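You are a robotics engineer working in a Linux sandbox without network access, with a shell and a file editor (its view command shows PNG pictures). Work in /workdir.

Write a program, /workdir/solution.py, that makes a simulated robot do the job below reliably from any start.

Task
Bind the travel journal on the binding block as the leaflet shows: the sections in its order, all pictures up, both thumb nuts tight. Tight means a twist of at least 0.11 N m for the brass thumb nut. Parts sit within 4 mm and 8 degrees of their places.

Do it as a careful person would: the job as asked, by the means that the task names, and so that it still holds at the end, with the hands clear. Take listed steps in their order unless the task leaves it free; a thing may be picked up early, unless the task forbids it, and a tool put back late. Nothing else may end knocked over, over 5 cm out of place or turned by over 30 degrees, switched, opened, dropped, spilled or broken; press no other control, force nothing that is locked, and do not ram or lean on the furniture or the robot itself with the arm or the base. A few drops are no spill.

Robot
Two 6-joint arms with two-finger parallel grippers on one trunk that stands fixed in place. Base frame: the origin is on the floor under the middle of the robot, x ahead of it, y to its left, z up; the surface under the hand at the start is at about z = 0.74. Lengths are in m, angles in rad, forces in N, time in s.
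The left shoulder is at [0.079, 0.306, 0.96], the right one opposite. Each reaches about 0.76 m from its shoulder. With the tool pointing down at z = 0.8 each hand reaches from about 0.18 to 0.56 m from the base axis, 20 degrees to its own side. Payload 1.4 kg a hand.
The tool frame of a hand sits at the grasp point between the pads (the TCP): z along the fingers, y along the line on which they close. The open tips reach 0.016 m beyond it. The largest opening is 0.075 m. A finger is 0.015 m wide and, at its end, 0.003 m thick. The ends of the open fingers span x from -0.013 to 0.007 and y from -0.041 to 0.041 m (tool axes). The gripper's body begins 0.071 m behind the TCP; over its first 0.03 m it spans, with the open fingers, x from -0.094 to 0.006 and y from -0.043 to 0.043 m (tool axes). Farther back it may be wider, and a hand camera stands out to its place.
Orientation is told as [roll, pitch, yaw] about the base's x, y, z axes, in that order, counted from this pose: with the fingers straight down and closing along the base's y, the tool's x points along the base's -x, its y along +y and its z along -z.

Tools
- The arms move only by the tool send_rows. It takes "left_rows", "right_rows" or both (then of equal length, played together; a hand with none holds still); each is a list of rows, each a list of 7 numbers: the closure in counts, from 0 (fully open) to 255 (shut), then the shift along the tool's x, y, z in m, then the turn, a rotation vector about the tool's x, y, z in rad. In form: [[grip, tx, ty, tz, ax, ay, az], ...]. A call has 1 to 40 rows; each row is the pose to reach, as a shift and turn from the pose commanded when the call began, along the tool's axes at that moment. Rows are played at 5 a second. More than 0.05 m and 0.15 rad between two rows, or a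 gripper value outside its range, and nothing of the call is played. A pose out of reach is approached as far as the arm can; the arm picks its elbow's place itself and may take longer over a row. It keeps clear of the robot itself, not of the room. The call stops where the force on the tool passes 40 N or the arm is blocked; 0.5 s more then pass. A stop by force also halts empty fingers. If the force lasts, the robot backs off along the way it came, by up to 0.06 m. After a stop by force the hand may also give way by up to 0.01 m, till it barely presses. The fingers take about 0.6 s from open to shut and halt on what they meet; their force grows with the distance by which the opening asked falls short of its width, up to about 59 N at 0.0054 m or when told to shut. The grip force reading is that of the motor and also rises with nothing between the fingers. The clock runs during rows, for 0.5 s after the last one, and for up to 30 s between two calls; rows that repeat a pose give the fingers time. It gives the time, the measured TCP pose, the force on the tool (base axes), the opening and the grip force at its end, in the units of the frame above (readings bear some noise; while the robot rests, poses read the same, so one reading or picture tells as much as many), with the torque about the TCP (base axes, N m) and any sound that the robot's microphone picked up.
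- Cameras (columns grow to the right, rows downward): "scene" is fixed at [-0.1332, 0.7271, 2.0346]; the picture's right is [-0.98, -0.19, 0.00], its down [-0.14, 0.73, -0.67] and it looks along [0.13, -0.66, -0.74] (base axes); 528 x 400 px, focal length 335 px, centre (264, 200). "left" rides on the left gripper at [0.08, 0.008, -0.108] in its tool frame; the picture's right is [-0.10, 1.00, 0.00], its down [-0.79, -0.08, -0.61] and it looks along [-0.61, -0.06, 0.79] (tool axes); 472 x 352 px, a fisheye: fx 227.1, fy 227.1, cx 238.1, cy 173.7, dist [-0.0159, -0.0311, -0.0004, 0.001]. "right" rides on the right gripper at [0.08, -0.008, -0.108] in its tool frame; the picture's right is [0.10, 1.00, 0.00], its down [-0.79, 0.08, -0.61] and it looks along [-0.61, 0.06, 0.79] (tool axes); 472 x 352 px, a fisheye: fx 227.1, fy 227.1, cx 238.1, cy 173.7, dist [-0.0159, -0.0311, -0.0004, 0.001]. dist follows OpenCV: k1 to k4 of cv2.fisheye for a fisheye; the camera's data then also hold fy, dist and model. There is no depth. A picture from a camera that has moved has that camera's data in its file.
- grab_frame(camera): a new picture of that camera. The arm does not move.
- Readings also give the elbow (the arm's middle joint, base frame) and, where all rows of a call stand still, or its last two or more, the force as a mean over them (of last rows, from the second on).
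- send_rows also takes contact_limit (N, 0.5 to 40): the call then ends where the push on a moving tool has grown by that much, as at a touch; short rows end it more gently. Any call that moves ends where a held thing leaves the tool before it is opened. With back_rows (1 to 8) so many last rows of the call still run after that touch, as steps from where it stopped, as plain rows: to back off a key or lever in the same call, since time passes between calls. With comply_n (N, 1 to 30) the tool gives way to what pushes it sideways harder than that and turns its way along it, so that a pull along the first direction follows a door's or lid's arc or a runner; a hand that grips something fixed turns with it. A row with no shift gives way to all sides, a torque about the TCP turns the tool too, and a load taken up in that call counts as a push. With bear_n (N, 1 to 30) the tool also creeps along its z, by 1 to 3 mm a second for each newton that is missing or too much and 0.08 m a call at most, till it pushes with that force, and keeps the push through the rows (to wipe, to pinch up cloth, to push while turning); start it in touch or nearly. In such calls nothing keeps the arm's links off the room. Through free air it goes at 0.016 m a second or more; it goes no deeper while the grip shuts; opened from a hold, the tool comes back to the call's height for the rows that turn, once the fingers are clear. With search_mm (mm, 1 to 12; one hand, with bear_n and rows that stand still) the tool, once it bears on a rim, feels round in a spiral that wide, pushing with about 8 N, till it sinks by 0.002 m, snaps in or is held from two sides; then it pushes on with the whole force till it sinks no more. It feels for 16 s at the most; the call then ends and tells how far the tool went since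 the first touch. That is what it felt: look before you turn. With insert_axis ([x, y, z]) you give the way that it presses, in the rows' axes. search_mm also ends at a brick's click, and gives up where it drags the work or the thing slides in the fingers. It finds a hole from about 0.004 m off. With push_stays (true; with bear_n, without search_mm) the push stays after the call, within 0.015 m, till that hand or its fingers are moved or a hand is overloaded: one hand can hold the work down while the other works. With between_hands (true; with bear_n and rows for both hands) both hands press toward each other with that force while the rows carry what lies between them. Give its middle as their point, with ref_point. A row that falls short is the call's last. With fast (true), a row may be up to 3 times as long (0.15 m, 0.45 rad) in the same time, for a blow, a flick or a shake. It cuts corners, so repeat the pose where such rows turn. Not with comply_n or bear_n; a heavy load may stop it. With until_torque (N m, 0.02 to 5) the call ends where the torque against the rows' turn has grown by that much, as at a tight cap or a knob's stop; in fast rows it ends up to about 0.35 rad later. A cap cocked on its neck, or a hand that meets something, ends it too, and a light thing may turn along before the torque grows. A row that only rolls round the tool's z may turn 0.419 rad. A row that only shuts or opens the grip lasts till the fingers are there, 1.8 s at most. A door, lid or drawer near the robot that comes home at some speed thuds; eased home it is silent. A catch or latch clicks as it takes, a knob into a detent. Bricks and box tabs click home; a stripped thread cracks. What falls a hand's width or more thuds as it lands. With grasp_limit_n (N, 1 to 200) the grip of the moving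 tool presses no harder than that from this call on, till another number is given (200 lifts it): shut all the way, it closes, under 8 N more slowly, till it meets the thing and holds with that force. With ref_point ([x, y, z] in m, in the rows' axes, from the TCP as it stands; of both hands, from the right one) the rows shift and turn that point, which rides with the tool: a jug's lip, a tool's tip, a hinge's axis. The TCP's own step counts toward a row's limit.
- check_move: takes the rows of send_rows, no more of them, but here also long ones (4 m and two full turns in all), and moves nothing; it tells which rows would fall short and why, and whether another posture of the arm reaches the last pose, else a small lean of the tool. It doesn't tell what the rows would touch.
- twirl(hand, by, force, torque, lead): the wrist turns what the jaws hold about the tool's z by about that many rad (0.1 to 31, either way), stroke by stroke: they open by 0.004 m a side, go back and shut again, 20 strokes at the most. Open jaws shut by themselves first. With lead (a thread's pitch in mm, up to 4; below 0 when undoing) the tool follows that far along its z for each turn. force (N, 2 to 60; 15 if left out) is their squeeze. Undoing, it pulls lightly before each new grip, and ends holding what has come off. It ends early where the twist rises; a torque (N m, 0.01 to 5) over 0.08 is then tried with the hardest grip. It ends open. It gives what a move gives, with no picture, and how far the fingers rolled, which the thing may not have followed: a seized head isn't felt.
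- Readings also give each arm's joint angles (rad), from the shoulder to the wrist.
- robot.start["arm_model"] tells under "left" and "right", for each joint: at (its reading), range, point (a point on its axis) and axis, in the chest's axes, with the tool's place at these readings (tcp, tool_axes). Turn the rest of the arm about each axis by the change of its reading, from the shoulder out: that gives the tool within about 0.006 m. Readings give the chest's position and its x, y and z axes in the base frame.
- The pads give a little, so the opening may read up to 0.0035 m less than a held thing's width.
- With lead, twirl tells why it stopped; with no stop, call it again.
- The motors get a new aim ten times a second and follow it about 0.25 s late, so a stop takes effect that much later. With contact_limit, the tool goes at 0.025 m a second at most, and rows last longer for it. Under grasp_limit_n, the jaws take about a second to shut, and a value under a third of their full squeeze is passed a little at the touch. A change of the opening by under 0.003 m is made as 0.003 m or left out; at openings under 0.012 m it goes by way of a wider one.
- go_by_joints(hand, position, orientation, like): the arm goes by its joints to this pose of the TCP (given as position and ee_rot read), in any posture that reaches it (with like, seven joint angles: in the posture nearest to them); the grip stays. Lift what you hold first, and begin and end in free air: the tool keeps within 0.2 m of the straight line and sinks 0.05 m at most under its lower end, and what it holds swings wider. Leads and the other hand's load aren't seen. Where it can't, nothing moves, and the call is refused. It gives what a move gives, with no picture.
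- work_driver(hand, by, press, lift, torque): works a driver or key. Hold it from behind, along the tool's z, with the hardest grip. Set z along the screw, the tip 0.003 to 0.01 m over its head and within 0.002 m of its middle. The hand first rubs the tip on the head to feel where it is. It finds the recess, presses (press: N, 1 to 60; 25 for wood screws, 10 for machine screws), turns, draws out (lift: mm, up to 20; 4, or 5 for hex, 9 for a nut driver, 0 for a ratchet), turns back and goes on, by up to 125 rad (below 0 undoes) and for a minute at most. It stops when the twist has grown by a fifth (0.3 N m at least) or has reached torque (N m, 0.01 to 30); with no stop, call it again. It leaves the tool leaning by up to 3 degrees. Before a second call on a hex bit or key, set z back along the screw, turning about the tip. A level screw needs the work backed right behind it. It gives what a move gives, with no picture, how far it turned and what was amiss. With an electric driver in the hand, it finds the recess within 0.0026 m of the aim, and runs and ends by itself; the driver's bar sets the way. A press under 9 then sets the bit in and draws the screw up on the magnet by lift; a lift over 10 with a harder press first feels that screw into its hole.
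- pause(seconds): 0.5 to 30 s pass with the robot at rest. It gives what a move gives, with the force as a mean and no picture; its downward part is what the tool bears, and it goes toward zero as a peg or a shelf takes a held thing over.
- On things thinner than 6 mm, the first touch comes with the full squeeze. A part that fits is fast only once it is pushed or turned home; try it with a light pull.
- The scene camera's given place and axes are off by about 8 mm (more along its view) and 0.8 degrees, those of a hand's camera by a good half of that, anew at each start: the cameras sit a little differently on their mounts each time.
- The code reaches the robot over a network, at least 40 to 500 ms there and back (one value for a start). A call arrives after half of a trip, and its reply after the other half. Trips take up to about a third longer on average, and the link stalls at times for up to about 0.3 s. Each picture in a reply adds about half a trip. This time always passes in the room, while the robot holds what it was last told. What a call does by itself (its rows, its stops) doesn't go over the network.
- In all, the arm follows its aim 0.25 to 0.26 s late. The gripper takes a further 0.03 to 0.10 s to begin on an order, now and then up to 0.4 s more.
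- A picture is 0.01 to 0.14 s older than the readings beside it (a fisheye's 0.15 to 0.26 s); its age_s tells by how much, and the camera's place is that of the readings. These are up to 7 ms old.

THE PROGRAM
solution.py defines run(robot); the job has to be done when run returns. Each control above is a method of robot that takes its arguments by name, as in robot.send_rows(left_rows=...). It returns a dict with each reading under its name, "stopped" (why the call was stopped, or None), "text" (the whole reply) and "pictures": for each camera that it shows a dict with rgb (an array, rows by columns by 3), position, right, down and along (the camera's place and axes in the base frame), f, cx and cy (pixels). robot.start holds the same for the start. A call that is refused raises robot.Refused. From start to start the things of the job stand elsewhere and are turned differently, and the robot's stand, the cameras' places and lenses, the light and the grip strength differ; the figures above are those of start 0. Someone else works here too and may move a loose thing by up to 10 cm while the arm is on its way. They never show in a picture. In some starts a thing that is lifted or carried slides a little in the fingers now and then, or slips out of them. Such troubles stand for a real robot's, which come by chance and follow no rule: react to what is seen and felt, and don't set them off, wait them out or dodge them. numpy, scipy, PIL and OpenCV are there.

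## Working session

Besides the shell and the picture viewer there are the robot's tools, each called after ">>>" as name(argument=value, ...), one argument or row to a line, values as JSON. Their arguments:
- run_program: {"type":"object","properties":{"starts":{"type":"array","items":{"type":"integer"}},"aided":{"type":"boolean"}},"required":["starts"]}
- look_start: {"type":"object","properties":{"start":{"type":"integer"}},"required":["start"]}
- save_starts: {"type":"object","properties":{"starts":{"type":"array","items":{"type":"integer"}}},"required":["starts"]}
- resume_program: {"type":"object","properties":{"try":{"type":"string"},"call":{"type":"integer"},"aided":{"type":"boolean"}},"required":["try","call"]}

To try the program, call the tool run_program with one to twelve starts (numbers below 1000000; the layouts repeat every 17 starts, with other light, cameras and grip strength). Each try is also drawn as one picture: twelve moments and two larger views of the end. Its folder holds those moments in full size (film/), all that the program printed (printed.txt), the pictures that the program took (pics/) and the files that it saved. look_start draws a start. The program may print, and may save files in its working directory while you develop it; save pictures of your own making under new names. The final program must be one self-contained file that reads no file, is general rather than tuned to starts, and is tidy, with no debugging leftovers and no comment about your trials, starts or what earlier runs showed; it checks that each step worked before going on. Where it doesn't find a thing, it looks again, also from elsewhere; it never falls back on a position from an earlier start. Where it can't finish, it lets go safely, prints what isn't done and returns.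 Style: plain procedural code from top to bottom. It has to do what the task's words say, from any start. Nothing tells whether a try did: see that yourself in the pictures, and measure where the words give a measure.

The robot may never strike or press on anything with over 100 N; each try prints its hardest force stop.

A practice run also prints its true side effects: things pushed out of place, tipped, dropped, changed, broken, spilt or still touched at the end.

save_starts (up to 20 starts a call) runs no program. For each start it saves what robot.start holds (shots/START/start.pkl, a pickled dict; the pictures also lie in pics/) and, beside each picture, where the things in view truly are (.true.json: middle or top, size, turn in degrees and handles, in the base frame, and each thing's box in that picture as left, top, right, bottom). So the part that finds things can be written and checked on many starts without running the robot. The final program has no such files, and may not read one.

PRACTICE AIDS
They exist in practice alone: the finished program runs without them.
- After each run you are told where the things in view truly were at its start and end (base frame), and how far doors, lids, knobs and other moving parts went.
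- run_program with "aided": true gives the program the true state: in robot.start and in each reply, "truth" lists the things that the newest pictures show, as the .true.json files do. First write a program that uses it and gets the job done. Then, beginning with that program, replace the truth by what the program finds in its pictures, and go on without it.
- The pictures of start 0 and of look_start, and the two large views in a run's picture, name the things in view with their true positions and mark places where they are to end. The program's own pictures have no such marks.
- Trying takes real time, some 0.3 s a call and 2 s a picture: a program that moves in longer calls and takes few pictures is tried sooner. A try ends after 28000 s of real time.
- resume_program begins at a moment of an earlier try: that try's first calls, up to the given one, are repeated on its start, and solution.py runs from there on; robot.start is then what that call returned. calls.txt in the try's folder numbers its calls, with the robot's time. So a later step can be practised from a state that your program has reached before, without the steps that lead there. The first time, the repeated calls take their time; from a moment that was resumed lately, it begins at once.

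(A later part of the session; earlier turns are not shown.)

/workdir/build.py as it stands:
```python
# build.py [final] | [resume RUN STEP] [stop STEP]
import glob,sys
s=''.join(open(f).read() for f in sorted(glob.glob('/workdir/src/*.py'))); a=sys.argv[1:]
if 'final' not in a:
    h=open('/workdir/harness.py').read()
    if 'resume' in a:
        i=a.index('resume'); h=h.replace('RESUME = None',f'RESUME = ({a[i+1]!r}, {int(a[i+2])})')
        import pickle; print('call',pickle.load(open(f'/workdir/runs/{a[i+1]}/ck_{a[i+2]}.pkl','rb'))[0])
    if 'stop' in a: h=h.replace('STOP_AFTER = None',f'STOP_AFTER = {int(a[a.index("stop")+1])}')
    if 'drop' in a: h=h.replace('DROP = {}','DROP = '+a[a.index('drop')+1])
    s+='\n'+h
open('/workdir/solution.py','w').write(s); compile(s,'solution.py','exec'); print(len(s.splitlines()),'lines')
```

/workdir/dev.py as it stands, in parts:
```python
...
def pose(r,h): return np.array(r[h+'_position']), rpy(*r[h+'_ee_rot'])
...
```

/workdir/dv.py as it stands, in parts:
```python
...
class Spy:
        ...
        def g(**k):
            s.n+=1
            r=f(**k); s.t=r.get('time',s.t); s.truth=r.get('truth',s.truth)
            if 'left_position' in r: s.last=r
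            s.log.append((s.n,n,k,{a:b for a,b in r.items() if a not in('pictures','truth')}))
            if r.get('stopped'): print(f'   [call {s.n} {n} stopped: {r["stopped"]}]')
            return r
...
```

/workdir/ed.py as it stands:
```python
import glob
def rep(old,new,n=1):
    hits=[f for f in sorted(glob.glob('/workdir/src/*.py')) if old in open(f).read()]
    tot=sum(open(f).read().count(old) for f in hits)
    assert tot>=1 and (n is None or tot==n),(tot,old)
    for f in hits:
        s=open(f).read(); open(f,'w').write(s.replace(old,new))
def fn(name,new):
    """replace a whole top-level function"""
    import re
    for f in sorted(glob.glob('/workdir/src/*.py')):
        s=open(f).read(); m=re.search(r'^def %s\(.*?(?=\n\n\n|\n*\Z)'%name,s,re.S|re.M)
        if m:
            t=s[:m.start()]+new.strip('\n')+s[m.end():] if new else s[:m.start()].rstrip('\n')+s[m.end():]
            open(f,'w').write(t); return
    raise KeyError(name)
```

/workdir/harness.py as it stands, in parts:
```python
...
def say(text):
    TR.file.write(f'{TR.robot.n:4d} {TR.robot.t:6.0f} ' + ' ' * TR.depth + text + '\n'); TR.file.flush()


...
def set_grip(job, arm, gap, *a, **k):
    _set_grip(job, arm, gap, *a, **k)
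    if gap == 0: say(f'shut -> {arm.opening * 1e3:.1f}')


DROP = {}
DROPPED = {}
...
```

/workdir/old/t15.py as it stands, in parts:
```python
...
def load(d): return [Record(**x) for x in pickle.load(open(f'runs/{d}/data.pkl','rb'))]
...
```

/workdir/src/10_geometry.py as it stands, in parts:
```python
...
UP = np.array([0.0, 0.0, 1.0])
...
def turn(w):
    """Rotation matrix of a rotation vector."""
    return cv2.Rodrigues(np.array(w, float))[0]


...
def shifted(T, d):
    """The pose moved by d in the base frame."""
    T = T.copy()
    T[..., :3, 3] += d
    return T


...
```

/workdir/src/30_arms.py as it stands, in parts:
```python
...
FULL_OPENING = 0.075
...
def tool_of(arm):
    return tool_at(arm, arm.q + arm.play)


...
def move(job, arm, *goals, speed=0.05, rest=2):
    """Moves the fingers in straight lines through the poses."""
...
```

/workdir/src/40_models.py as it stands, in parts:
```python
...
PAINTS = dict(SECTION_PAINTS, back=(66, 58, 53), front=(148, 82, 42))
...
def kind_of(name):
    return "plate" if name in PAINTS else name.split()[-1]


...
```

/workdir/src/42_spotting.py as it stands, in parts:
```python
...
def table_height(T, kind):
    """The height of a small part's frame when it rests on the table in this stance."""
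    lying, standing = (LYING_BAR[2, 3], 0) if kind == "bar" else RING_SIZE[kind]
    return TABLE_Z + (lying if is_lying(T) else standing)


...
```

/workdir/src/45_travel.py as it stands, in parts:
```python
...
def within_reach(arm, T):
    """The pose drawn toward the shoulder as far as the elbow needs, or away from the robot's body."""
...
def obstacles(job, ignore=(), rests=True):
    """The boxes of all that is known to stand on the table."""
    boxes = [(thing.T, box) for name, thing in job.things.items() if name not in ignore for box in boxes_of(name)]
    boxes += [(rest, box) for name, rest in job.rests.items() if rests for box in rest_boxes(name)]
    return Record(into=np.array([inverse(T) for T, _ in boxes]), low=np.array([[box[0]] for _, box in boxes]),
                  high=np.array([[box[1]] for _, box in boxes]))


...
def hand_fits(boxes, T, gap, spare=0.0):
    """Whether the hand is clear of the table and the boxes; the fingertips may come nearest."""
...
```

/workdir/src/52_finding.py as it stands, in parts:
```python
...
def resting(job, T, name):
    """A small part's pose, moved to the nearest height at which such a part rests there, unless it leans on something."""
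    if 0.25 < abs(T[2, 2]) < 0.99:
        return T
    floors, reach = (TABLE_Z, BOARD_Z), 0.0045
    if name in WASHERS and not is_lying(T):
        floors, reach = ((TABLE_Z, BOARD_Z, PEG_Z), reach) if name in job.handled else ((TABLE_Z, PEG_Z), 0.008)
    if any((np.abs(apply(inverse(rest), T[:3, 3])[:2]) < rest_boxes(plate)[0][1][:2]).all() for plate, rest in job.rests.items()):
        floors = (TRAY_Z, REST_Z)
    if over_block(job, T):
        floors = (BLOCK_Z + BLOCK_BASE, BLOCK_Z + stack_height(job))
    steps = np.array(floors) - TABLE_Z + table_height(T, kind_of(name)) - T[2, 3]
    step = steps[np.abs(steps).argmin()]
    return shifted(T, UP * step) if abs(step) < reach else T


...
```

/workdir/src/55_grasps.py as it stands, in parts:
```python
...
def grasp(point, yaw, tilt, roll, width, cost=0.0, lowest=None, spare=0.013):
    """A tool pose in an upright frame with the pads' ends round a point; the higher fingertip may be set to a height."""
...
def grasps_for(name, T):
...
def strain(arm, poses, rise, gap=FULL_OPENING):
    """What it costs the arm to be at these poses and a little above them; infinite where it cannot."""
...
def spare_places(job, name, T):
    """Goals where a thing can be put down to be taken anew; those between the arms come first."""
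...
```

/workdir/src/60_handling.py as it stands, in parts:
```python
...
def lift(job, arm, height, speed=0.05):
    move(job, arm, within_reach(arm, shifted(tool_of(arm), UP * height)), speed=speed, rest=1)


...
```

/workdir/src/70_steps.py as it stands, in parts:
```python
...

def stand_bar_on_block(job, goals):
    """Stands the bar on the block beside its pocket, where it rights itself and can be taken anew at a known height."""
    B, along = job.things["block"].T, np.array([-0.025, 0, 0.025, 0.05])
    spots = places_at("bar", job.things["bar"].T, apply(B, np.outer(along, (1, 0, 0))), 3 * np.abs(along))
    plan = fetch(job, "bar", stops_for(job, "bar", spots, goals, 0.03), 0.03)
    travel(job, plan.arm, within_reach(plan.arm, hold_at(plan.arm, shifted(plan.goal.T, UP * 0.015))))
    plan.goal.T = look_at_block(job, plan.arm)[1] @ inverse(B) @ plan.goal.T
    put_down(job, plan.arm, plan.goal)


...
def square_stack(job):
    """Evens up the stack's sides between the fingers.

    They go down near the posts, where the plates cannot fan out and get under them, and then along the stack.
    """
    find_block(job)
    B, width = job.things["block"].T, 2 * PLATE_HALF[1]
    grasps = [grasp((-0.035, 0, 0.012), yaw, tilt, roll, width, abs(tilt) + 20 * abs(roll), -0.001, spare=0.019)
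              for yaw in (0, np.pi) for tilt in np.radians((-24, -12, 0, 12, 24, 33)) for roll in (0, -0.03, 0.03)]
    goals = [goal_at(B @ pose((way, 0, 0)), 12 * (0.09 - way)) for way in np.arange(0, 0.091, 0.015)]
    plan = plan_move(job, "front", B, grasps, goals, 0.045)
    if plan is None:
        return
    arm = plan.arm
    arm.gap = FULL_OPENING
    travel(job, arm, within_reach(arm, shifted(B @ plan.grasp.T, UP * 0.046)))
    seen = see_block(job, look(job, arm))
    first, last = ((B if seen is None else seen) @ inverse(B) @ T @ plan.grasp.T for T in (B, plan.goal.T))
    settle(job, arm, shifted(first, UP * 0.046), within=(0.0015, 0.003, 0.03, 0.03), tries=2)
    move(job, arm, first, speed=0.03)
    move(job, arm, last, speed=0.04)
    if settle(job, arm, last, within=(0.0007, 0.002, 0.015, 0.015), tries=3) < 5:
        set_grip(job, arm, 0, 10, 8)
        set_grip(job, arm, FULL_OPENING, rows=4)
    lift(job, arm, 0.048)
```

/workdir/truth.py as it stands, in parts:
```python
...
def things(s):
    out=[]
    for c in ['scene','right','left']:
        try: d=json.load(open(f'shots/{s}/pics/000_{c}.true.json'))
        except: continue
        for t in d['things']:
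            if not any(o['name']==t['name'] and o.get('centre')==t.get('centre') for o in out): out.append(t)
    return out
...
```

View /workdir/v/a.png

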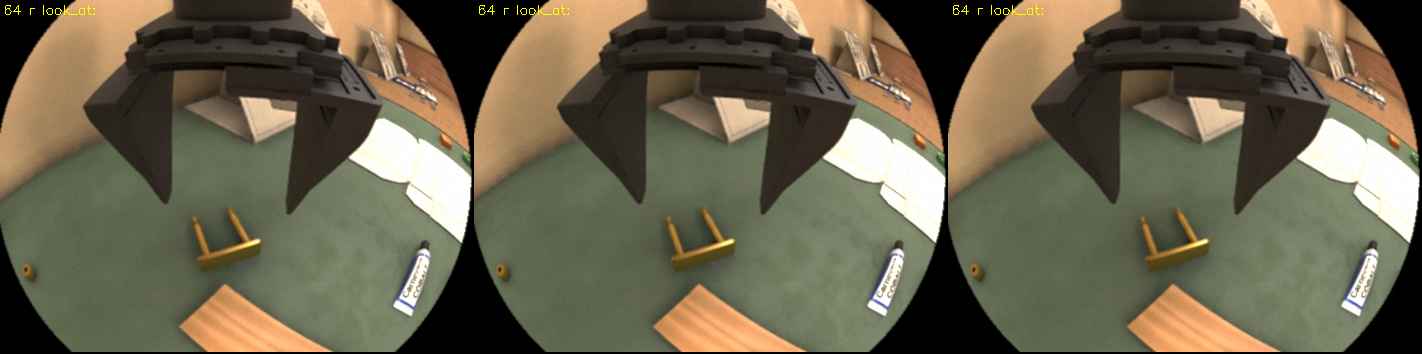

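```bash
cd /workdir && cat > t85.py <<'E'
from dv import *
job=pickle.load(open('runs/041_start96/ck_end.pkl','rb'))[1]
T=job.things['bar'].T; print(T[:3],{k:np.round(t.T[:3,3],3) for k,t in job.things.items() if k not in PAINTS})
G=grasps_for('bar',T); holds=np.array([g.T for g in G]); boxes=obstacles(job)
for arm in job.arms.values():
    s=strain(arm,T@holds,0.015); ok=np.flatnonzero(np.isfinite(s)); fit=[i for i in ok if hand_fits(boxes,T@holds[i],G[i].gap)]
    print(arm.hand,len(G),len(ok),len(fit),[(round(np.degrees(G[i].tilt)),G[i].point[1:],round(G[i].cost+s[i],1)) for i in sorted(fit,key=lambda i:G[i].cost+s[i])[:6]])
    print([(round(np.degrees(G[i].tilt)),G[i].point[1:],round(G[i].cost+s[i],1)) for i in sorted(ok,key=lambda i:G[i].cost+s[i])[:6]])
print(len(spare_places(job,'bar',T)))
E
python t85.py; sed -n '/^def obstacles/,/^$/p;/^def hand_fits/,/^$/p;/^def boxes_of/,/^$/p' src/*.py
```

```text
[[-0.13  0.38  0.92  0.58]
 [ 0.05  0.93 -0.38 -0.34]
 [-0.99 -0.   -0.14  0.74]] {'block': array([0.35, 0.09, 0.77]), 'first nut': array([ 0.28, -0.25,  0.75]), 'second nut': array([ 0.68, -0.15,  0.75]), 'first washer': array([ 0.42, -0.31,  0.76]), 'second washer': array([ 0.47, -0.31,  0.76]), 'bar': array([ 0.58, -0.34,  0.74])}
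left 148 0 0 []
[]
right 148 29 0 []
[(40, array([0.  , 0.03]), np.float64(0.0)), (35, array([0.  , 0.03]), np.float64(0.0)), (30, array([0.  , 0.03]), np.float64(0.0)), (25, array([0.  , 0.03]), np.float64(0.0)), (20, array([0.  , 0.03]), np.float64(0.1)), (15, array([0.  , 0.03]), np.float64(0.3))]
2352
def boxes_of(name):
    """Boxes, each as its lowest and highest corner, that hold a thing."""
    if name in PAINTS:
        return [(np.r_[-PLATE_HALF, -thickness(name)], np.r_[PLATE_HALF, 0])]
    if name == "block":
        return [(np.r_[-BLOCK_HALF, TABLE_Z - BLOCK_Z], np.r_[BLOCK_HALF, BLOCK_BASE]),
                ((-0.09, -0.034, BLOCK_BASE), (-0.057, 0.034, 0)), ((-0.057, -0.022, BLOCK_BASE), (0.087, 0.022, 0))]
    if name == "bar":
        return [(np.r_[-BAR_HALF, 0], np.r_[BAR_HALF, BAR_THICKNESS])] + [
            ((-POST_RADIUS, y - POST_RADIUS, 0), (POST_RADIUS, y + POST_RADIUS, POST_TOP)) for y in (POST_Y, -POST_Y)]
    half = np.array(RING_SIZE[kind_of(name)])[[0, 0, 1]]
    return [(-half, half)]

def obstacles(job, ignore=(), rests=True):
    """The boxes of all that is known to stand on the table."""
    boxes = [(thing.T, box) for name, thing in job.things.items() if name not in ignore for box in boxes_of(name)]
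    boxes += [(rest, box) for name, rest in job.rests.items() if rests for box in rest_boxes(name)]
    return Record(into=np.array([inverse(T) for T, _ in boxes]), low=np.array([[box[0]] for _, box in boxes]),
                  high=np.array([[box[1]] for _, box in boxes]))

def hand_fits(boxes, T, gap, spare=0.0):
    """Whether the hand is clear of the table and the boxes; the fingertips may come nearest."""
    local = hand_points(gap)
    points = apply(T, local)
    needed = spare + np.interp(local[:, 2], (-0.06, -0.02, 0.012), (0.008, 0.004, 0.0002))
    low = points[:, 2] < TRAVEL_Z + spare
    return bool((points[:, 2] - TABLE_Z > needed).all() and (clearance(boxes, points[low]) > needed[low]).all())
```

```bash
cd /workdir && cat > e53.py <<'E'
from ed import *
rep('''    return shifted(T, UP * step) if abs(step) < reach else T
''','''    return shifted(T, UP * (step if abs(step) < reach else max(table_height(T, kind_of(name)) - T[2, 3], 0)))
''')
rep('''        if plan is None:
            raise RuntimeError("there is no way to take the %s" % name)''','''        if plan is None:
            job.things[name].sure = False
            raise RuntimeError("there is no way to take the %s" % name)''')
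E
python e53.py; sed -i 's/^T=job.things\[.bar.\].T;/T=job.things["bar"].T=resting(job,job.things["bar"].T,"bar");/' t85.py; python t85.py | cut -c1-250; for s in 100 85 87 92 95 98 90; do echo == $s; grep -h "inspect_bar ->\|inspect_small ->\|pick ->\|!!\|rub_in\|bar_is_seated ->\|slide bar" runs/041_start$s/trace.txt | awk '{$1="";$2=""; printf "%s;", $0}' | sed 's/inspect_/i_/g; s/stand_bar_on_block/sb/g; s/ -> /:/g' | cut -c1-420; echo; done
```

```text
[[-0.13  0.38  0.92  0.58]
 [ 0.05  0.93 -0.38 -0.34]
 [-0.99 -0.   -0.14  0.75]] {'block': array([0.35, 0.09, 0.77]), 'first nut': array([ 0.28, -0.25,  0.75]), 'second nut': array([ 0.68, -0.15,  0.75]), 'first washer': array([ 0.42, -0.31,  0.76]), 'second washer': array([ 0.47, -0.31,  0.76]), 'bar'
left 148 0 0 []
[]
right 148 28 27 [(40, array([0.  , 0.03]), np.float64(0.0)), (35, array([0.  , 0.03]), np.float64(0.0)), (30, array([0.  , 0.03]), np.float64(0.0)), (25, array([0.  , 0.03]), np.float64(0.0)), (20, array([0.  , 0.03]), np.float64(0.1)), (15, array([0
[(40, array([0.  , 0.03]), np.float64(0.0)), (35, array([0.  , 0.03]), np.float64(0.0)), (30, array([0.  , 0.03]), np.float64(0.0)), (25, array([0.  , 0.03]), np.float64(0.0)), (20, array([0.  , 0.03]), np.float64(0.1)), (15, array([0.  , 0.03]), np.
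2352
== 100
  i_small:True;  i_bar:True;  pick:True;  !! sb: forced drop;  i_small:True;  i_bar:True;  pick:True;  !! sb: forced drop;  i_small:True;  i_bar:True;  pick:True;  pick:True;  rub_in:True;  bar_is_seated:True;

== 85
  i_small:True;  i_bar:True;  pick:True;  !! sb: forced drop;  i_small:True;  i_bar:True;  pick:True;  !! sb: forced drop;  i_small:True;  i_bar:True;  pick:True;  pick:True;  rub_in:False;  rub_in:False;  rub_in:True;  bar_is_seated:True;

== 87
  i_small:True;  i_bar:True;  pick:True;  !! sb: forced drop;  i_small:True;  i_bar:True;  pick:True;  !! sb: forced drop;  i_small:True;  i_bar:True;  pick:True;  pick:True;  rub_in:True;  bar_is_seated:True;

== 92
  i_small:True;  i_bar:True;  pick:True;  !! sb: forced drop;  i_small:True;  i_bar:True;  pick:True;  !! sb: forced drop;  i_small:True;  i_bar:True;  pick:True;  i_small:True;  i_bar:True;  pick:True;  rub_in:True;  bar_is_seated:True;

== 95
  i_small:True;  i_bar:True;  pick:True;  !! sb: forced drop;  i_small:True;  i_bar:True;  pick:True;  !! sb: forced drop;  i_small:True;  i_bar:True;  pick:True;  pick:False;  i_small:True;  i_bar:True;  pick:True;  rub_in:False;  rub_in:False;  rub_in:False;  rub_in:True;  bar_is_seated:True;

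== 98
  i_small:True;  i_bar:True;  pick:True;  !! sb: forced drop;  i_small:True;  i_bar:True;  pick:True;  !! sb: forced drop;  i_small:True;  i_bar:True;  pick:True;  pick:True;  rub_in:True;  bar_is_seated:True;

== 90
  i_small:True;  i_bar:True;  pick:True;  !! sb: forced drop;  i_small:True;  i_bar:True;  pick:True;  !! sb: forced drop;  i_small:True;  i_bar:True;  pick:True;  pick:True;  rub_in:True;  bar_is_seated:True;
```

```bash
cd /workdir && cat src/80_screwing.py src/45_travel.py
```

```text
# ---------------------------------------------------------------- screwing the nuts down

THREAD_PITCH, NUT_GAP = 0.001, 0.026
LIGHT_GRIP, FIRM_GRIP = 15, 55
SEATED_TWIST, FIRM_TWIST, TIGHT_TWIST = 0.105, 0.17, 0.24  # as read, with the joints' friction in them


def round_nut(middle, yaw, tilt):
    """The tool pose with the fingertips on both sides of a nut."""
    return grasp(middle, yaw, tilt, 0, 2 * NUT_RADIUS, lowest=middle[2] - 0.0038).T


def plan_strokes(job, name):
    """The arm, tilt and range of yaws for the longest stroke round a nut."""
    middle, options = job.things[name].T[:3, 3], []
    boxes = obstacles(job, [name] + WASHERS)
    for arm in job.arms.values():
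        yaws = bearing(arm, middle)[0] + np.arange(-2.4, 2.41, 0.06)
        for tilt in np.radians((0, 7, 14, 21, 28, 35)):
            poses = np.array([round_nut(middle - 0.004 * UP, yaw, tilt) for yaw in yaws])
            joints, room = room_at(arm, poses, NUT_GAP)
            able = (room > 0.03) & (joints[:, 2] > JOINT_LOW[2] + 0.3) & (room_at(arm, shifted(poses, 0.028 * UP), NUT_GAP)[1] > -0.04)
            able &= [fits and hand_fits(boxes, T, NUT_GAP, 0.001) for fits, T in zip(able, poses)]
            ends = np.flatnonzero(np.diff(np.r_[0, able, 0])).reshape(-1, 2)
            options += [Record(arm=arm, tilt=tilt, low=yaws[a], high=yaws[b - 1]) for a, b in ends]
    plan = max(options, key=lambda option: option.high - option.low - 2 * option.tilt, default=None)
    if plan is None or plan.high - plan.low < 0.7:
        raise RuntimeError("no hand can turn the %s" % name)
    return plan


def swing(job, plan, middle, start, end, rest=1):
    """Turns the hand round the nut. Returns the twist against a clockwise turn that is felt at the end.

    The wrist lags behind the arm's other joints, so the hand goes slowly where the wrist has much to do.
    """
    arm, yaws = plan.arm, np.linspace(start, end, 25)
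    joints = joints_at(arm, np.array([round_nut(middle, yaw, plan.tilt) for yaw in yaws]))
    lagging = np.c_[joints[1:, :3], joints[:-1, 3:]]
    strays = np.linalg.norm((forward(arm.hand, joints[1:]) - forward(arm.hand, lagging))[:, :3, 3], axis=1)
    rows = np.r_[0, np.cumsum(np.maximum(strays / 0.007, abs(yaws[1] - yaws[0]) / 0.14))]
    path = [joints_at(arm, round_nut(middle, yaw, plan.tilt)) for yaw in np.interp(eased(rows[-1], 1) * rows[-1], rows, yaws)]
    follow(job, arm, path, rest)
    return arm.twist


def grip_nut(job, plan, name, middle, yaw, force):
    """Centres the open fingers on the nut by sight and shuts them. Returns the nut's middle."""
    arm = plan.arm
    fit = fit_outline(look(job, arm), pose(middle), nut_outline, (0.003, 0.003, 0.0003, 0.003, 0.003, 1), (6, 4, 2.5, 2))
    if fit.support > 0.5:
        middle = np.r_[fit.T[:2, 3], middle[2]]
    settle(job, arm, round_nut(middle, yaw, plan.tilt), PAD_POINT, (0.001, 0.001, 0.03, 0.1), 2)
    set_grip(job, arm, 0, force, 6)
    if not grips(arm, 2 * NUT_RADIUS):
        raise RuntimeError("the fingers missed the %s" % name)
    return middle


def is_tight(twists):
    """Whether the twists that were felt, one a step, show a tight nut; a single reading may mislead."""
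    return sum(twist > TIGHT_TWIST for twist in twists) >= 2 or sum(twist > FIRM_TWIST for twist in twists) >= 8


def tighten(job, name):
    """Runs a nut down with a light grip, which slips once it is seated, and tightens it with a firm one."""
    find_block(job)
    plan, thing = plan_strokes(job, name), job.things[name]
    arm, middle = plan.arm, thing.T[:3, 3].copy()
    seated_z = BLOCK_Z + stack_height(job) + WASHER_HEIGHT + NUT_HEIGHT / 2 - 0.0007
    arm.gap = NUT_GAP
    travel(job, arm, shifted(round_nut(middle, plan.high, plan.tilt), UP * 0.02))
    fit = fit_small(look(job, arm), thing.T, "nut", STANDING * (1, 1, 0.2, 1, 1, 1))
    if fit.support < 0.5:
        raise RuntimeError("the %s is not to be seen on its post" % name)
    middle[:2] = fit.T[:2, 3]
    move(job, arm, *(shifted(round_nut(middle, plan.high, plan.tilt), UP * z) for z in (0.014, 0)), speed=0.03)
    seated, turned, twists = False, 0.0, []
    while not is_tight(twists):
        if turned > 11 * 2 * np.pi:
            raise RuntimeError("the %s does not get tight" % name)
        seated = seated or middle[2] <= seated_z + 0.0001
        middle = grip_nut(job, plan, name, middle, plan.high, FIRM_GRIP if seated else LIGHT_GRIP)
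        yaw = plan.high
        if seated:
            while not is_tight(twists) and yaw > plan.low + 0.07:
                step = min(0.07 if yaw == plan.high or twists[-1] > SEATED_TWIST else 0.14, yaw - plan.low)
                twists.append(swing(job, plan, middle, yaw, yaw - step, rest=2))
                yaw -= step
        else:
            seated, yaw = swing(job, plan, middle, yaw, plan.low) > SEATED_TWIST, plan.low
        set_grip(job, arm, NUT_GAP, rows=3)
        turned += plan.high - yaw
        middle[2] = max(middle[2] - THREAD_PITCH * (plan.high - yaw) / (2 * np.pi), seated_z)
        note_on_block(job, name, pose(np.r_[thing.on_block[:2, 3], middle[2] - BLOCK_Z]))
        if not is_tight(twists):
            swing(job, plan, middle, yaw, plan.high)
    note_on_block(job, name, pose(np.r_[thing.on_block[:2, 3], seated_z - BLOCK_Z]))
    lift(job, arm, 0.025)


# ---------------------------------------------------------------- getting about

TRAVEL_Z = 0.855


def along_lines(corners, step):
    return np.vstack([np.linspace(a, b, 2 + int(np.linalg.norm(np.subtract(b, a)) / step))
                      for a, b in zip(corners[:-1], corners[1:])])


FINGER_HEEL = 1e-3 * np.array([(-53, 26, -54), (6, 26, -54)])
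FINGER_HULL = along_lines(np.vstack([FINGER_OUTLINE, FINGER_ROOT, FINGER_OUTLINE[:1], FINGER_OUTLINE[-1:], FINGER_HEEL]), 0.007)
BODY_HULL = np.vstack([patch(-0.1, 0.006, -0.044, 0.044, 0.015) + (0, 0, -0.069),
                       patch(0.088, 0.088, -0.022, 0.022, 0.015) + (0, 0, -0.1),
                       patch(0.105, 0.105, -0.022, 0.022, 0.015) + (0, 0, -0.118)])
BODY_CORNERS = np.array([(x, side * y, z) for side in (1, -1) for x, y, z in ((-0.1, 0.044, -0.069), (0.088, 0.022, -0.1))])


def hand_points(opening):
    """Points on the hull of the fingers, the gripper and its camera, in the tool's frame."""
    finger = FINGER_HULL + (0, opening / 2, 0)
    return np.vstack([finger, finger * (1, -1, 1), BODY_HULL])


def load_points(arm):
    points = hand_points(arm.opening)
    return points if arm.held is None else np.vstack([points, apply(arm.held.T, arm.held.points)])


def within_reach(arm, T):
    """The pose drawn toward the shoulder as far as the elbow needs, or away from the robot's body."""
    for _ in range(60):
        q = joints_at(arm, T)
        if q[2] < JOINT_LOW[2]:
            T = shifted(T, -0.002 * np.array([np.cos(q[0]), np.sin(q[0]), 0]))
        elif T[0, 3] < 0.35 and body_room(arm, q, max(arm.gap, arm.opening)) < -0.002:
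            T = shifted(T, (0.002, 0, 0))
        else:
            break
    return T


def raised(arm, T):
    """The pose lifted till the hand and its load are above all things."""
    return within_reach(arm, shifted(T, UP * max(TRAVEL_Z - apply(T, load_points(arm))[:, 2].min(), 0)))


def travel(job, arm, goal, rest=2):
    """Goes up, across by the joints and down again; the other arm makes way first."""
    other = job.arms[HANDS[1 - HANDS.index(arm.hand)]]
    if SIDE[arm.hand] * goal[1, 3] < 0.4 and SIDE[other.hand] * tool_of(other)[1, 3] < 0.3:
        park(job, other)
    if arm.held is None and arm.calls > 12 and arm.q[2] > JOINT_LOW[2] + 0.2:
        pin_command(job, arm)
    pace = 0.2 if arm.held is None else 0.14
    start = tool_of(arm)
    first, last = raised(arm, start), raised(arm, goal)
    q0, q1 = joints_at(arm, first), joints_at(arm, last)
    if joint_room(joints_at(arm, goal)) < -0.06:
        raise RuntimeError("a pose is out of the %s arm's reach" % arm.hand)
    length = max(1.15 * np.linalg.norm(difference(last, first)[:3]), 0.33 * np.abs(q1 - q0).max(),
                 0.33 * np.linalg.norm(difference(last, first)[3:]), 1e-6)
    path = straight_path(arm, start, first, 0.6 * pace) if first[2, 3] - start[2, 3] > 0.002 else []
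    path += [joints_at(arm, raised(arm, tool_at(arm, q0 + share * (q1 - q0)))) for share in eased(length, pace / 5)]
    path += straight_path(arm, last, goal, 0.5 * pace) if last[2, 3] - goal[2, 3] > 0.002 else []
    follow(job, arm, path, rest)


def hand_pose(x, y, z, yaw=0.0, pitch=0.0, roll=0.0):
    """A tool pose turned by yaw and then leant about the base's x and y."""
    return pose((x, y, z), turn((roll, pitch, 0)) @ turn((0, 0, yaw)) @ TOOL_DOWN)


def park(job, arm):
    side = SIDE[arm.hand]
    travel(job, arm, hand_pose(0.24, 0.45 * side, 0.93, 0.6 * side), rest=0)


def hand_turn(yaw, tilt, roll=0.0):
    """A tool turned by yaw; tilt then lowers the camera's side and roll one finger."""
    return turn((0, 0, yaw)) @ turn((roll, 0, 0)) @ turn((0, -tilt, 0)) @ TOOL_DOWN


def bearing(arm, point):
    """The direction and level distance of a point from the arm's shoulder."""
    offset = point[:2] - (SHOULDER_X, SIDE[arm.hand] * SHOULDER_Y)
    return np.arctan2(offset[1], offset[0]), np.linalg.norm(offset)


# ---------------------------------------------------------------- keeping clear of things

TABLE_CELL = 0.003
TABLE_POINTS = np.stack(np.meshgrid(*[np.arange(a, b, TABLE_CELL) for a, b in WORK_AREA.T], [TABLE_Z], indexing="ij"), -1)[:, :, 0]
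TABLE_PAINT = np.array([106, 114, 89.5])
LIKE_TABLE = like_paint(TABLE_PAINT, 0.5, 1.5, 0.05)


def rest_boxes(name):
    """The floor and the two rails under a plate's first place; the sections' rests join up to racks."""
    half, foot = 0.044 if name in SECTION_PAINTS else 0.035, TABLE_Z - REST_Z
    return [((-0.062, -half, foot), (0.062, half, TRAY_Z - REST_Z)),
            ((-0.059, -half, foot), (-0.047, half, 0)), ((0.047, -half, foot), (0.059, half, 0))]


def obstacles(job, ignore=(), rests=True):
    """The boxes of all that is known to stand on the table."""
    boxes = [(thing.T, box) for name, thing in job.things.items() if name not in ignore for box in boxes_of(name)]
    boxes += [(rest, box) for name, rest in job.rests.items() if rests for box in rest_boxes(name)]
    return Record(into=np.array([inverse(T) for T, _ in boxes]), low=np.array([[box[0]] for _, box in boxes]),
                  high=np.array([[box[1]] for _, box in boxes]))


def clearance(boxes, points):
    """How far each point is from the nearest box."""
    local = apply(boxes.into, points)
    outside = np.maximum(boxes.low - local, local - boxes.high)
    return (np.linalg.norm(np.maximum(outside, 0), axis=2) + np.minimum(outside.max(2), 0)).min(0)


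def hand_fits(boxes, T, gap, spare=0.0):
    """Whether the hand is clear of the table and the boxes; the fingertips may come nearest."""
    local = hand_points(gap)
    points = apply(T, local)
    needed = spare + np.interp(local[:, 2], (-0.06, -0.02, 0.012), (0.008, 0.004, 0.0002))
    low = points[:, 2] < TRAVEL_Z + spare
    return bool((points[:, 2] - TABLE_Z > needed).all() and (clearance(boxes, points[low]) > needed[low]).all())


def note_bare_table(job, view):
    """Adds a view's votes on where the table is bare; a vote against counts less, as a thing hides more than its foot."""
    pixels = project(view, TABLE_POINTS)
    colours = sample(cv2.blur(view.image, (2, 2)), pixels)
    shown = (np.linalg.norm(TABLE_POINTS - view.T[:3, 3], axis=-1) < 0.42) & (sample(view.clear, pixels) > 0.99)
    hues = colours[..., ::2] / (colours[..., 1:2] + 0.01)
    likely = shown & (LIKE_TABLE(colours) > 0.2)
    if likely.sum() > 500:
        likely &= np.linalg.norm(hues - np.median(hues[likely], 0), axis=-1) < 0.07
        job.bare += np.where(likely, 1, -0.6) * shown


def is_bare(job, points):
    """Whether bare table was seen under each point."""
    cells = np.round((points[..., :2] - WORK_AREA[0]) / TABLE_CELL).astype(int)
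    cells = np.clip(cells, 0, np.array(job.bare.shape) - 1)
    return job.bare[cells[..., 0], cells[..., 1]] > 0


def look_at(job, point, away, swing=0.0):
    """A picture with the point in front of a camera, at least this far beyond the fingers."""
    options = []
    angle, far = min((bearing(arm, point) for arm in job.arms.values()), key=lambda way: way[1])
    point = point - max(far - 0.7, 0) * np.array([np.cos(angle), np.sin(angle), 0])
    for arm in job.arms.values():
        views = [(pose(point - R @ (0.006, 0, gap), R), 1.2 * abs(tilt) + 0.8 * abs(yaw - swing) + 12 * (gap - away))
                 for yaw in np.linspace(-1.5, 1.5, 9) for tilt in (-0.2, 0, 0.2, 0.4, 0.6)
                 for R in [hand_turn(bearing(arm, point)[0] + yaw, tilt)] for gap in away + np.arange(0, 0.3, 0.025)]
        poses = np.array([T for T, _ in views])
        joints, rooms = room_at(arm, poses)
        rays = apply(poses, arm.mount[None, :3, 3])[:, 0] - point
        hidden = point[0] + rays[:, 0] * (BEAM_TOP - point[2]) / rays[:, 2] < BEAM_FRONT + 0.02
        costs = bearing(arm, point)[1] + 50 * np.maximum(0.08 - rooms, 0) + 5 * hidden + 3 * np.maximum(-SIDE[arm.hand] * joints[:, 0] - 0.7, 0)
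        options += [(cost + more, arm, T) for (T, cost), more, room in zip(views, costs, rooms) if room > -0.04]
    boxes = obstacles(job)
    for _, arm, T in sorted(options, key=lambda option: option[0]):
        if apply(T, hand_points(FULL_OPENING))[:, 2].min() > TABLE_Z + 0.035 and hand_fits(boxes, T, FULL_OPENING, 0.015):
            arm.gap = FULL_OPENING
            travel(job, arm, T)
            view = look(job, arm)
            note_bare_table(job, view)
            return view
    raise RuntimeError("there is no room to look")
```

```bash
cd /workdir && cat >> harness.py <<'E'


_line_up = line_up


def line_up(job, arm, T, point, within):
    kind = kind_of(arm.held.name); key = 'over ' + arm.held.name
    DROPPED[key] = DROPPED.get(key, 0) + 1
    if DROPPED[key] in DROP.get('over ' + kind, ()):
        chance = np.random.default_rng(int(job.robot.t * 10)); name = arm.held.name
        lift(job, arm, chance.uniform(0.003, 0.02))
        move(job, arm, within_reach(arm, tool_of(arm) @ pose(R=turn((0, chance.choice((-1, 1)) * 0.3 * (kind == 'bar'), 0)))), speed=0.05)
        arm.gap = min(arm.held.grasp.width + 0.008, FULL_OPENING)
        try:
            move(job, arm, within_reach(arm, shifted(tool_of(arm), np.r_[chance.normal(size=2) * 0.012, 0.05])), speed=0.12)
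        except RuntimeError:
            set_grip(job, arm, arm.gap, rows=4)
        say('## forced drop of ' + name)
        raise RuntimeError('forced drop')
    return _line_up(job, arm, T, point, within)
E
python build.py drop "{'over bar':(1,)}" stop 1
```

```text
3037 lines
```

>>> run_program(
  starts=[96,100,86,93,97,90],
  aided=true,
)

```text
start 96: the program ran to its end; ended at 559 s after 198 calls; force stops 0; side effects: none; picture: runs/042_start96/film.png
truly, at the start (base frame, m): binding block middle [0.355, 0.092, 0.755], turned 98.0 degrees; brass post bar middle [0.554, -0.325, 0.778], turned 134.0 degrees; black back cover middle [0.221, 0.074, 0.756], turned -101.0 degrees; purple journal section middle [0.311, -0.137, 0.756], turned -95.0 degrees; yellow journal section middle [0.224, 0.306, 0.756], turned -82.0 degrees; teal journal section middle [0.485, 0.345, 0.756], turned -82.0 degrees; red journal section middle [0.398, -0.145, 0.756], turned -95.0 degrees; green journal section middle [0.311, 0.319, 0.756], turned -82.0 degrees; pink journal section middle [0.486, -0.153, 0.756], turned -95.0 degrees; blue journal section middle [0.398, 0.332, 0.756], turned -82.0 degrees; orange journal section middle [0.223, -0.13, 0.756], turned -95.0 degrees; brown front cover middle [0.482, 0.086, 0.756], turned -78.0 degrees; leather washer middle [0.425, -0.316, 0.758], turned 97.0 degrees; leather washer middle [0.475, -0.31, 0.758], turned 97.0 degrees; brass thumb nut middle [0.285, -0.249, 0.746], turned -85.0 degrees; drying rest middle [0.221, 0.074, 0.747], turned -101.0 degrees
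truly, at the end (base frame, m): binding block middle [0.355, 0.092, 0.755], turned 98.0 degrees; brass post bar middle [0.365, 0.019, 0.796], turned -83.0 degrees; black back cover middle [0.221, 0.074, 0.756], turned -101.0 degrees; purple journal section middle [0.311, -0.137, 0.756], turned -95.0 degrees; yellow journal section middle [0.224, 0.306, 0.756], turned -82.0 degrees; teal journal section middle [0.485, 0.345, 0.756], turned -82.0 degrees; red journal section middle [0.398, -0.145, 0.756], turned -95.0 degrees; green journal section middle [0.311, 0.319, 0.756], turned -82.0 degrees; pink journal section middle [0.486, -0.153, 0.756], turned -95.0 degrees; blue journal section middle [0.398, 0.332, 0.756], turned -82.0 degrees; orange journal section middle [0.223, -0.13, 0.756], turned -95.0 degrees; brown front cover middle [0.482, 0.086, 0.756], turned -78.0 degrees; leather washer middle [0.425, -0.316, 0.758], turned 97.0 degrees; leather washer middle [0.475, -0.31, 0.758], turned 97.0 degrees; brass thumb nut middle [0.285, -0.249, 0.746], turned -85.0 degrees; brass thumb nut middle [0.685, -0.151, 0.746], turned 115.0 degrees
truly, parts that move: white card box left back ear turns from 90 (shut) to 0 (open) degrees: 0 at the start, 0 to 0 on the way, 0 at the end; white card box left front ear turns from 90 (shut) to 0 (open) degrees: -0 at the start, -0 to -0 on the way, -0 at the end
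The journal is bound.
calls 198 t 559 pictures 65 mishaps 2

start 100: the program ran to its end; ended at 399 s after 130 calls; force stops 0; side effects: none; picture: runs/042_start100/film.png
truly, at the start (base frame, m): binding block middle [0.518, 0.042, 0.755], turned -99.0 degrees; brass post bar middle [0.594, -0.406, 0.77], turned -69.0 degrees; black back cover middle [0.363, 0.032, 0.756], turned -103.0 degrees; purple journal section middle [0.459, -0.2, 0.756], turned -84.0 degrees; yellow journal section middle [0.364, 0.246, 0.756], turned -84.0 degrees; teal journal section middle [0.627, 0.272, 0.756], turned -84.0 degrees; red journal section middle [0.547, -0.191, 0.756], turned -84.0 degrees; green journal section middle [0.452, 0.255, 0.756], turned -84.0 degrees; pink journal section middle [0.634, -0.182, 0.756], turned -84.0 degrees; blue journal section middle [0.539, 0.263, 0.756], turned -84.0 degrees; orange journal section middle [0.372, -0.209, 0.756], turned -84.0 degrees; brown front cover middle [0.655, 0.013, 0.756], turned -94.0 degrees; leather washer middle [0.485, -0.338, 0.758], turned 90.0 degrees; brass thumb nut middle [0.34, -0.087, 0.746], turned 32.0 degrees; brass thumb nut middle [0.427, -0.395, 0.746], turned 144.0 degrees; drying rest middle [0.363, 0.032, 0.747], turned -103.0 degrees
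truly, at the end (base frame, m): binding block middle [0.518, 0.042, 0.755], turned -99.0 degrees; brass post bar middle [0.529, 0.115, 0.796], turned 82.0 degrees; black back cover middle [0.363, 0.032, 0.756], turned -103.0 degrees; purple journal section middle [0.459, -0.2, 0.756], turned -84.0 degrees; yellow journal section middle [0.364, 0.246, 0.756], turned -84.0 degrees; teal journal section middle [0.627, 0.272, 0.756], turned -84.0 degrees; red journal section middle [0.547, -0.191, 0.756], turned -84.0 degrees; green journal section middle [0.452, 0.255, 0.756], turned -84.0 degrees; pink journal section middle [0.634, -0.182, 0.756], turned -84.0 degrees; blue journal section middle [0.54, 0.264, 0.756], turned -83.0 degrees; orange journal section middle [0.372, -0.209, 0.756], turned -84.0 degrees; brown front cover middle [0.655, 0.013, 0.756], turned -94.0 degrees; leather washer middle [0.485, -0.338, 0.758], turned 90.0 degrees; leather washer middle [0.535, -0.338, 0.758], turned 90.0 degrees; brass thumb nut middle [0.34, -0.087, 0.746], turned 32.0 degrees; brass thumb nut middle [0.427, -0.395, 0.746], turned 144.0 degrees
The journal is bound.
calls 130 t 398 pictures 46 mishaps 1

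start 86: the program ran to its end; ended at 414 s after 161 calls; force stops 0; side effects: none; picture: runs/042_start86/film.png
truly, at the start (base frame, m): binding block middle [0.421, 0.02, 0.755], turned -90.0 degrees; brass post bar middle [0.353, -0.402, 0.77], turned 85.0 degrees; black back cover middle [0.272, 0.005, 0.756], turned -85.0 degrees; purple journal section middle [0.388, -0.195, 0.756], turned -87.0 degrees; yellow journal section middle [0.295, 0.229, 0.756], turned -83.0 degrees; teal journal section middle [0.557, 0.262, 0.756], turned -83.0 degrees; red journal section middle [0.476, -0.19, 0.756], turned -87.0 degrees; green journal section middle [0.383, 0.24, 0.756], turned -83.0 degrees; pink journal section middle [0.564, -0.185, 0.756], turned -87.0 degrees; blue journal section middle [0.47, 0.251, 0.756], turned -83.0 degrees; orange journal section middle [0.3, -0.199, 0.756], turned -87.0 degrees; brown front cover middle [0.563, 0.039, 0.756], turned -85.0 degrees; leather washer middle [0.394, -0.33, 0.758], turned 90.0 degrees; leather washer middle [0.444, -0.33, 0.758], turned 90.0 degrees; brass thumb nut middle [0.516, -0.371, 0.748], turned -1.0 degrees; brass thumb nut middle [0.429, -0.415, 0.746], turned -68.0 degrees
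truly, at the end (base frame, m): binding block middle [0.421, 0.02, 0.755], turned -90.0 degrees; brass post bar middle [0.421, 0.094, 0.796], turned -90.0 degrees; black back cover middle [0.272, 0.005, 0.756], turned -85.0 degrees; purple journal section middle [0.388, -0.195, 0.756], turned -87.0 degrees; yellow journal section middle [0.295, 0.229, 0.756], turned -83.0 degrees; teal journal section middle [0.557, 0.262, 0.756], turned -83.0 degrees; red journal section middle [0.476, -0.19, 0.756], turned -87.0 degrees; green journal section middle [0.382, 0.242, 0.756], turned -82.0 degrees; pink journal section middle [0.564, -0.185, 0.756], turned -87.0 degrees; blue journal section middle [0.47, 0.251, 0.756], turned -83.0 degrees; orange journal section middle [0.3, -0.199, 0.756], turned -87.0 degrees; brown front cover middle [0.563, 0.039, 0.756], turned -85.0 degrees; leather washer middle [0.394, -0.33, 0.758], turned 90.0 degrees; leather washer middle [0.444, -0.33, 0.758], turned 90.0 degrees; brass thumb nut middle [0.516, -0.371, 0.748], turned -1.0 degrees; brass thumb nut middle [0.429, -0.415, 0.746], turned -68.0 degrees
truly, parts that move: white card box left side turns from 90 (shut) to 0 (open) degrees: 0 at the start, 0 to 0 on the way, 0 at the end; white card box left back ear turns from 90 (shut) to 0 (open) degrees: 0 at the start, 0 to 0 on the way, 0 at the end; white card box left lid wing turns from 90 (shut) to 0 (open) degrees: 0 at the start, 0 to 0 on the way, 0 at the end
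The journal is bound.
calls 161 t 414 pictures 54 mishaps 1

start 93: the program ran to its end; ended at 286 s after 104 calls; force stops 0; side effects: none; picture: runs/042_start93/film.png
truly, at the start (base frame, m): binding block middle [0.498, 0.091, 0.755], turned -84.0 degrees; brass post bar middle [0.492, -0.361, 0.77], turned 105.0 degrees; black back cover middle [0.369, 0.078, 0.756], turned -81.0 degrees; purple journal section middle [0.462, -0.132, 0.756], turned -95.0 degrees; yellow journal section middle [0.385, 0.349, 0.756], turned -99.0 degrees; teal journal section middle [0.646, 0.307, 0.756], turned -99.0 degrees; red journal section middle [0.549, -0.14, 0.756], turned -95.0 degrees; green journal section middle [0.472, 0.335, 0.756], turned -99.0 degrees; pink journal section middle [0.637, -0.148, 0.756], turned -95.0 degrees; blue journal section middle [0.559, 0.321, 0.756], turned -99.0 degrees; orange journal section middle [0.374, -0.124, 0.756], turned -95.0 degrees; brown front cover middle [0.615, 0.057, 0.756], turned -84.0 degrees; drying rest middle [0.369, 0.078, 0.747], turned -81.0 degrees; drying rest middle [0.506, -0.136, 0.747], turned -95.0 degrees; fittings board middle [0.496, -0.282, 0.749], turned -90.0 degrees; red paint tube middle [0.425, -0.449, 0.75], turned -82.0 degrees
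truly, at the end (base frame, m): binding block middle [0.498, 0.091, 0.755], turned -84.0 degrees; brass post bar middle [0.49, 0.164, 0.796], turned 96.0 degrees; black back cover middle [0.369, 0.078, 0.756], turned -81.0 degrees; purple journal section middle [0.462, -0.132, 0.756], turned -95.0 degrees; yellow journal section middle [0.385, 0.349, 0.756], turned -99.0 degrees; teal journal section middle [0.646, 0.307, 0.756], turned -99.0 degrees; red journal section middle [0.549, -0.14, 0.756], turned -95.0 degrees; green journal section middle [0.472, 0.335, 0.756], turned -99.0 degrees; pink journal section middle [0.637, -0.148, 0.756], turned -95.0 degrees; blue journal section middle [0.559, 0.321, 0.756], turned -99.0 degrees; orange journal section middle [0.374, -0.124, 0.756], turned -95.0 degrees; brown front cover middle [0.615, 0.057, 0.756], turned -84.0 degrees; leather washer middle [0.486, -0.282, 0.758], turned 90.0 degrees; leather washer middle [0.536, -0.282, 0.758], turned 90.0 degrees; brass thumb nut middle [0.681, -0.3, 0.746], turned -8.0 degrees; drying rest middle [0.369, 0.078, 0.747], turned -81.0 degrees
truly, parts that move: white card box left front ear turns from 90 (shut) to 0 (open) degrees: -0 at the start, -0 to -0 on the way, -0 at the end
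The journal is bound.
calls 104 t 286 pictures 35 mishaps 1

start 97: the program ran to its end; ended at 863 s after 271 calls; force stops 0; side effects: none; picture: runs/042_start97/film.png
truly, at the start (base frame, m): binding block middle [0.46, 0.123, 0.755], turned -89.0 degrees; brass post bar middle [0.275, -0.22, 0.77], turned -153.0 degrees; black back cover middle [0.334, 0.161, 0.756], turned -68.0 degrees; purple journal section middle [0.412, -0.091, 0.756], turned -94.0 degrees; yellow journal section middle [0.325, 0.363, 0.756], turned -85.0 degrees; teal journal section middle [0.588, 0.387, 0.756], turned -85.0 degrees; red journal section middle [0.5, -0.097, 0.756], turned -94.0 degrees; green journal section middle [0.413, 0.371, 0.756], turned -85.0 degrees; pink journal section middle [0.588, -0.104, 0.756], turned -94.0 degrees; blue journal section middle [0.5, 0.379, 0.756], turned -85.0 degrees; orange journal section middle [0.325, -0.084, 0.756], turned -94.0 degrees; brown front cover middle [0.574, 0.163, 0.756], turned -101.0 degrees; leather washer middle [0.435, -0.236, 0.758], turned 90.0 degrees; leather washer middle [0.485, -0.237, 0.758], turned 90.0 degrees; brass thumb nut middle [0.519, -0.298, 0.746], turned -159.0 degrees; brass thumb nut middle [0.664, -0.327, 0.746], turned -149.0 degrees
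truly, at the end (base frame, m): binding block middle [0.46, 0.122, 0.755], turned -88.0 degrees; brass post bar middle [0.457, 0.195, 0.796], turned 93.0 degrees; black back cover middle [0.334, 0.161, 0.756], turned -68.0 degrees; purple journal section middle [0.412, -0.091, 0.756], turned -94.0 degrees; yellow journal section middle [0.325, 0.363, 0.756], turned -85.0 degrees; teal journal section middle [0.588, 0.387, 0.756], turned -85.0 degrees; red journal section middle [0.5, -0.097, 0.756], turned -94.0 degrees; green journal section middle [0.413, 0.371, 0.756], turned -85.0 degrees; pink journal section middle [0.588, -0.104, 0.756], turned -94.0 degrees; blue journal section middle [0.5, 0.379, 0.756], turned -85.0 degrees; orange journal section middle [0.325, -0.084, 0.756], turned -94.0 degrees; brown front cover middle [0.583, 0.162, 0.756], turned -95.0 degrees; leather washer middle [0.435, -0.236, 0.758], turned 90.0 degrees; leather washer middle [0.485, -0.237, 0.758], turned 90.0 degrees; brass thumb nut middle [0.519, -0.298, 0.746], turned -159.0 degrees; brass thumb nut middle [0.664, -0.327, 0.746], turned -149.0 degrees
truly, parts that move: white card box left side turns from 90 (shut) to 0 (open) degrees: 0 at the start, 0 to 0 on the way, 0 at the end; white card box left back ear turns from 90 (shut) to 0 (open) degrees: 0 at the start, 0 to 0 on the way, 0 at the end; white card box left front ear turns from 90 (shut) to 0 (open) degrees: -0 at the start, -0 to -0 on the way, -0 at the end
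The journal is bound.
calls 271 t 862 pictures 93 mishaps 2

start 90: the program ran to its end; ended at 267 s after 101 calls; force stops 0; side effects: none; picture: runs/042_start90/film.png
truly, at the start (base frame, m): binding block middle [0.366, 0.013, 0.755], turned -89.0 degrees; brass post bar middle [0.519, -0.366, 0.77], turned -75.0 degrees; black back cover middle [0.25, 0.062, 0.756], turned -103.0 degrees; purple journal section middle [0.297, -0.195, 0.756], turned -92.0 degrees; yellow journal section middle [0.214, 0.269, 0.756], turned -88.0 degrees; teal journal section middle [0.478, 0.278, 0.756], turned -88.0 degrees; red journal section middle [0.384, -0.199, 0.756], turned -92.0 degrees; green journal section middle [0.302, 0.272, 0.756], turned -88.0 degrees; pink journal section middle [0.472, -0.202, 0.756], turned -92.0 degrees; blue journal section middle [0.39, 0.275, 0.756], turned -88.0 degrees; orange journal section middle [0.209, -0.192, 0.756], turned -92.0 degrees; brown front cover middle [0.5, -0.011, 0.756], turned -100.0 degrees; leather washer middle [0.287, -0.354, 0.758], turned 94.0 degrees; leather washer middle [0.337, -0.35, 0.758], turned 94.0 degrees; brass thumb nut middle [0.233, -0.068, 0.746], turned -12.0 degrees; brass thumb nut middle [0.471, -0.46, 0.746], turned 52.0 degrees
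truly, at the end (base frame, m): binding block middle [0.366, 0.013, 0.755], turned -89.0 degrees; brass post bar middle [0.364, 0.086, 0.796], turned -89.0 degrees; black back cover middle [0.25, 0.062, 0.756], turned -103.0 degrees; purple journal section middle [0.297, -0.195, 0.756], turned -92.0 degrees; yellow journal section middle [0.214, 0.269, 0.756], turned -88.0 degrees; teal journal section middle [0.478, 0.278, 0.756], turned -88.0 degrees; red journal section middle [0.384, -0.199, 0.756], turned -92.0 degrees; green journal section middle [0.302, 0.272, 0.756], turned -88.0 degrees; pink journal section middle [0.472, -0.202, 0.756], turned -92.0 degrees; blue journal section middle [0.39, 0.275, 0.756], turned -88.0 degrees; orange journal section middle [0.209, -0.192, 0.756], turned -92.0 degrees; brown front cover middle [0.5, -0.011, 0.756], turned -100.0 degrees; leather washer middle [0.287, -0.354, 0.758], turned 94.0 degrees; leather washer middle [0.337, -0.35, 0.758], turned 94.0 degrees; brass thumb nut middle [0.233, -0.068, 0.746], turned -12.0 degrees; brass thumb nut middle [0.471, -0.46, 0.746], turned 52.0 degrees
truly, parts that move: white card box left lid wing turns from 90 (shut) to 0 (open) degrees: 0 at the start, 0 to 0 on the way, 0 at the end
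The journal is bound.
calls 101 t 266 pictures 35 mishaps 1
```

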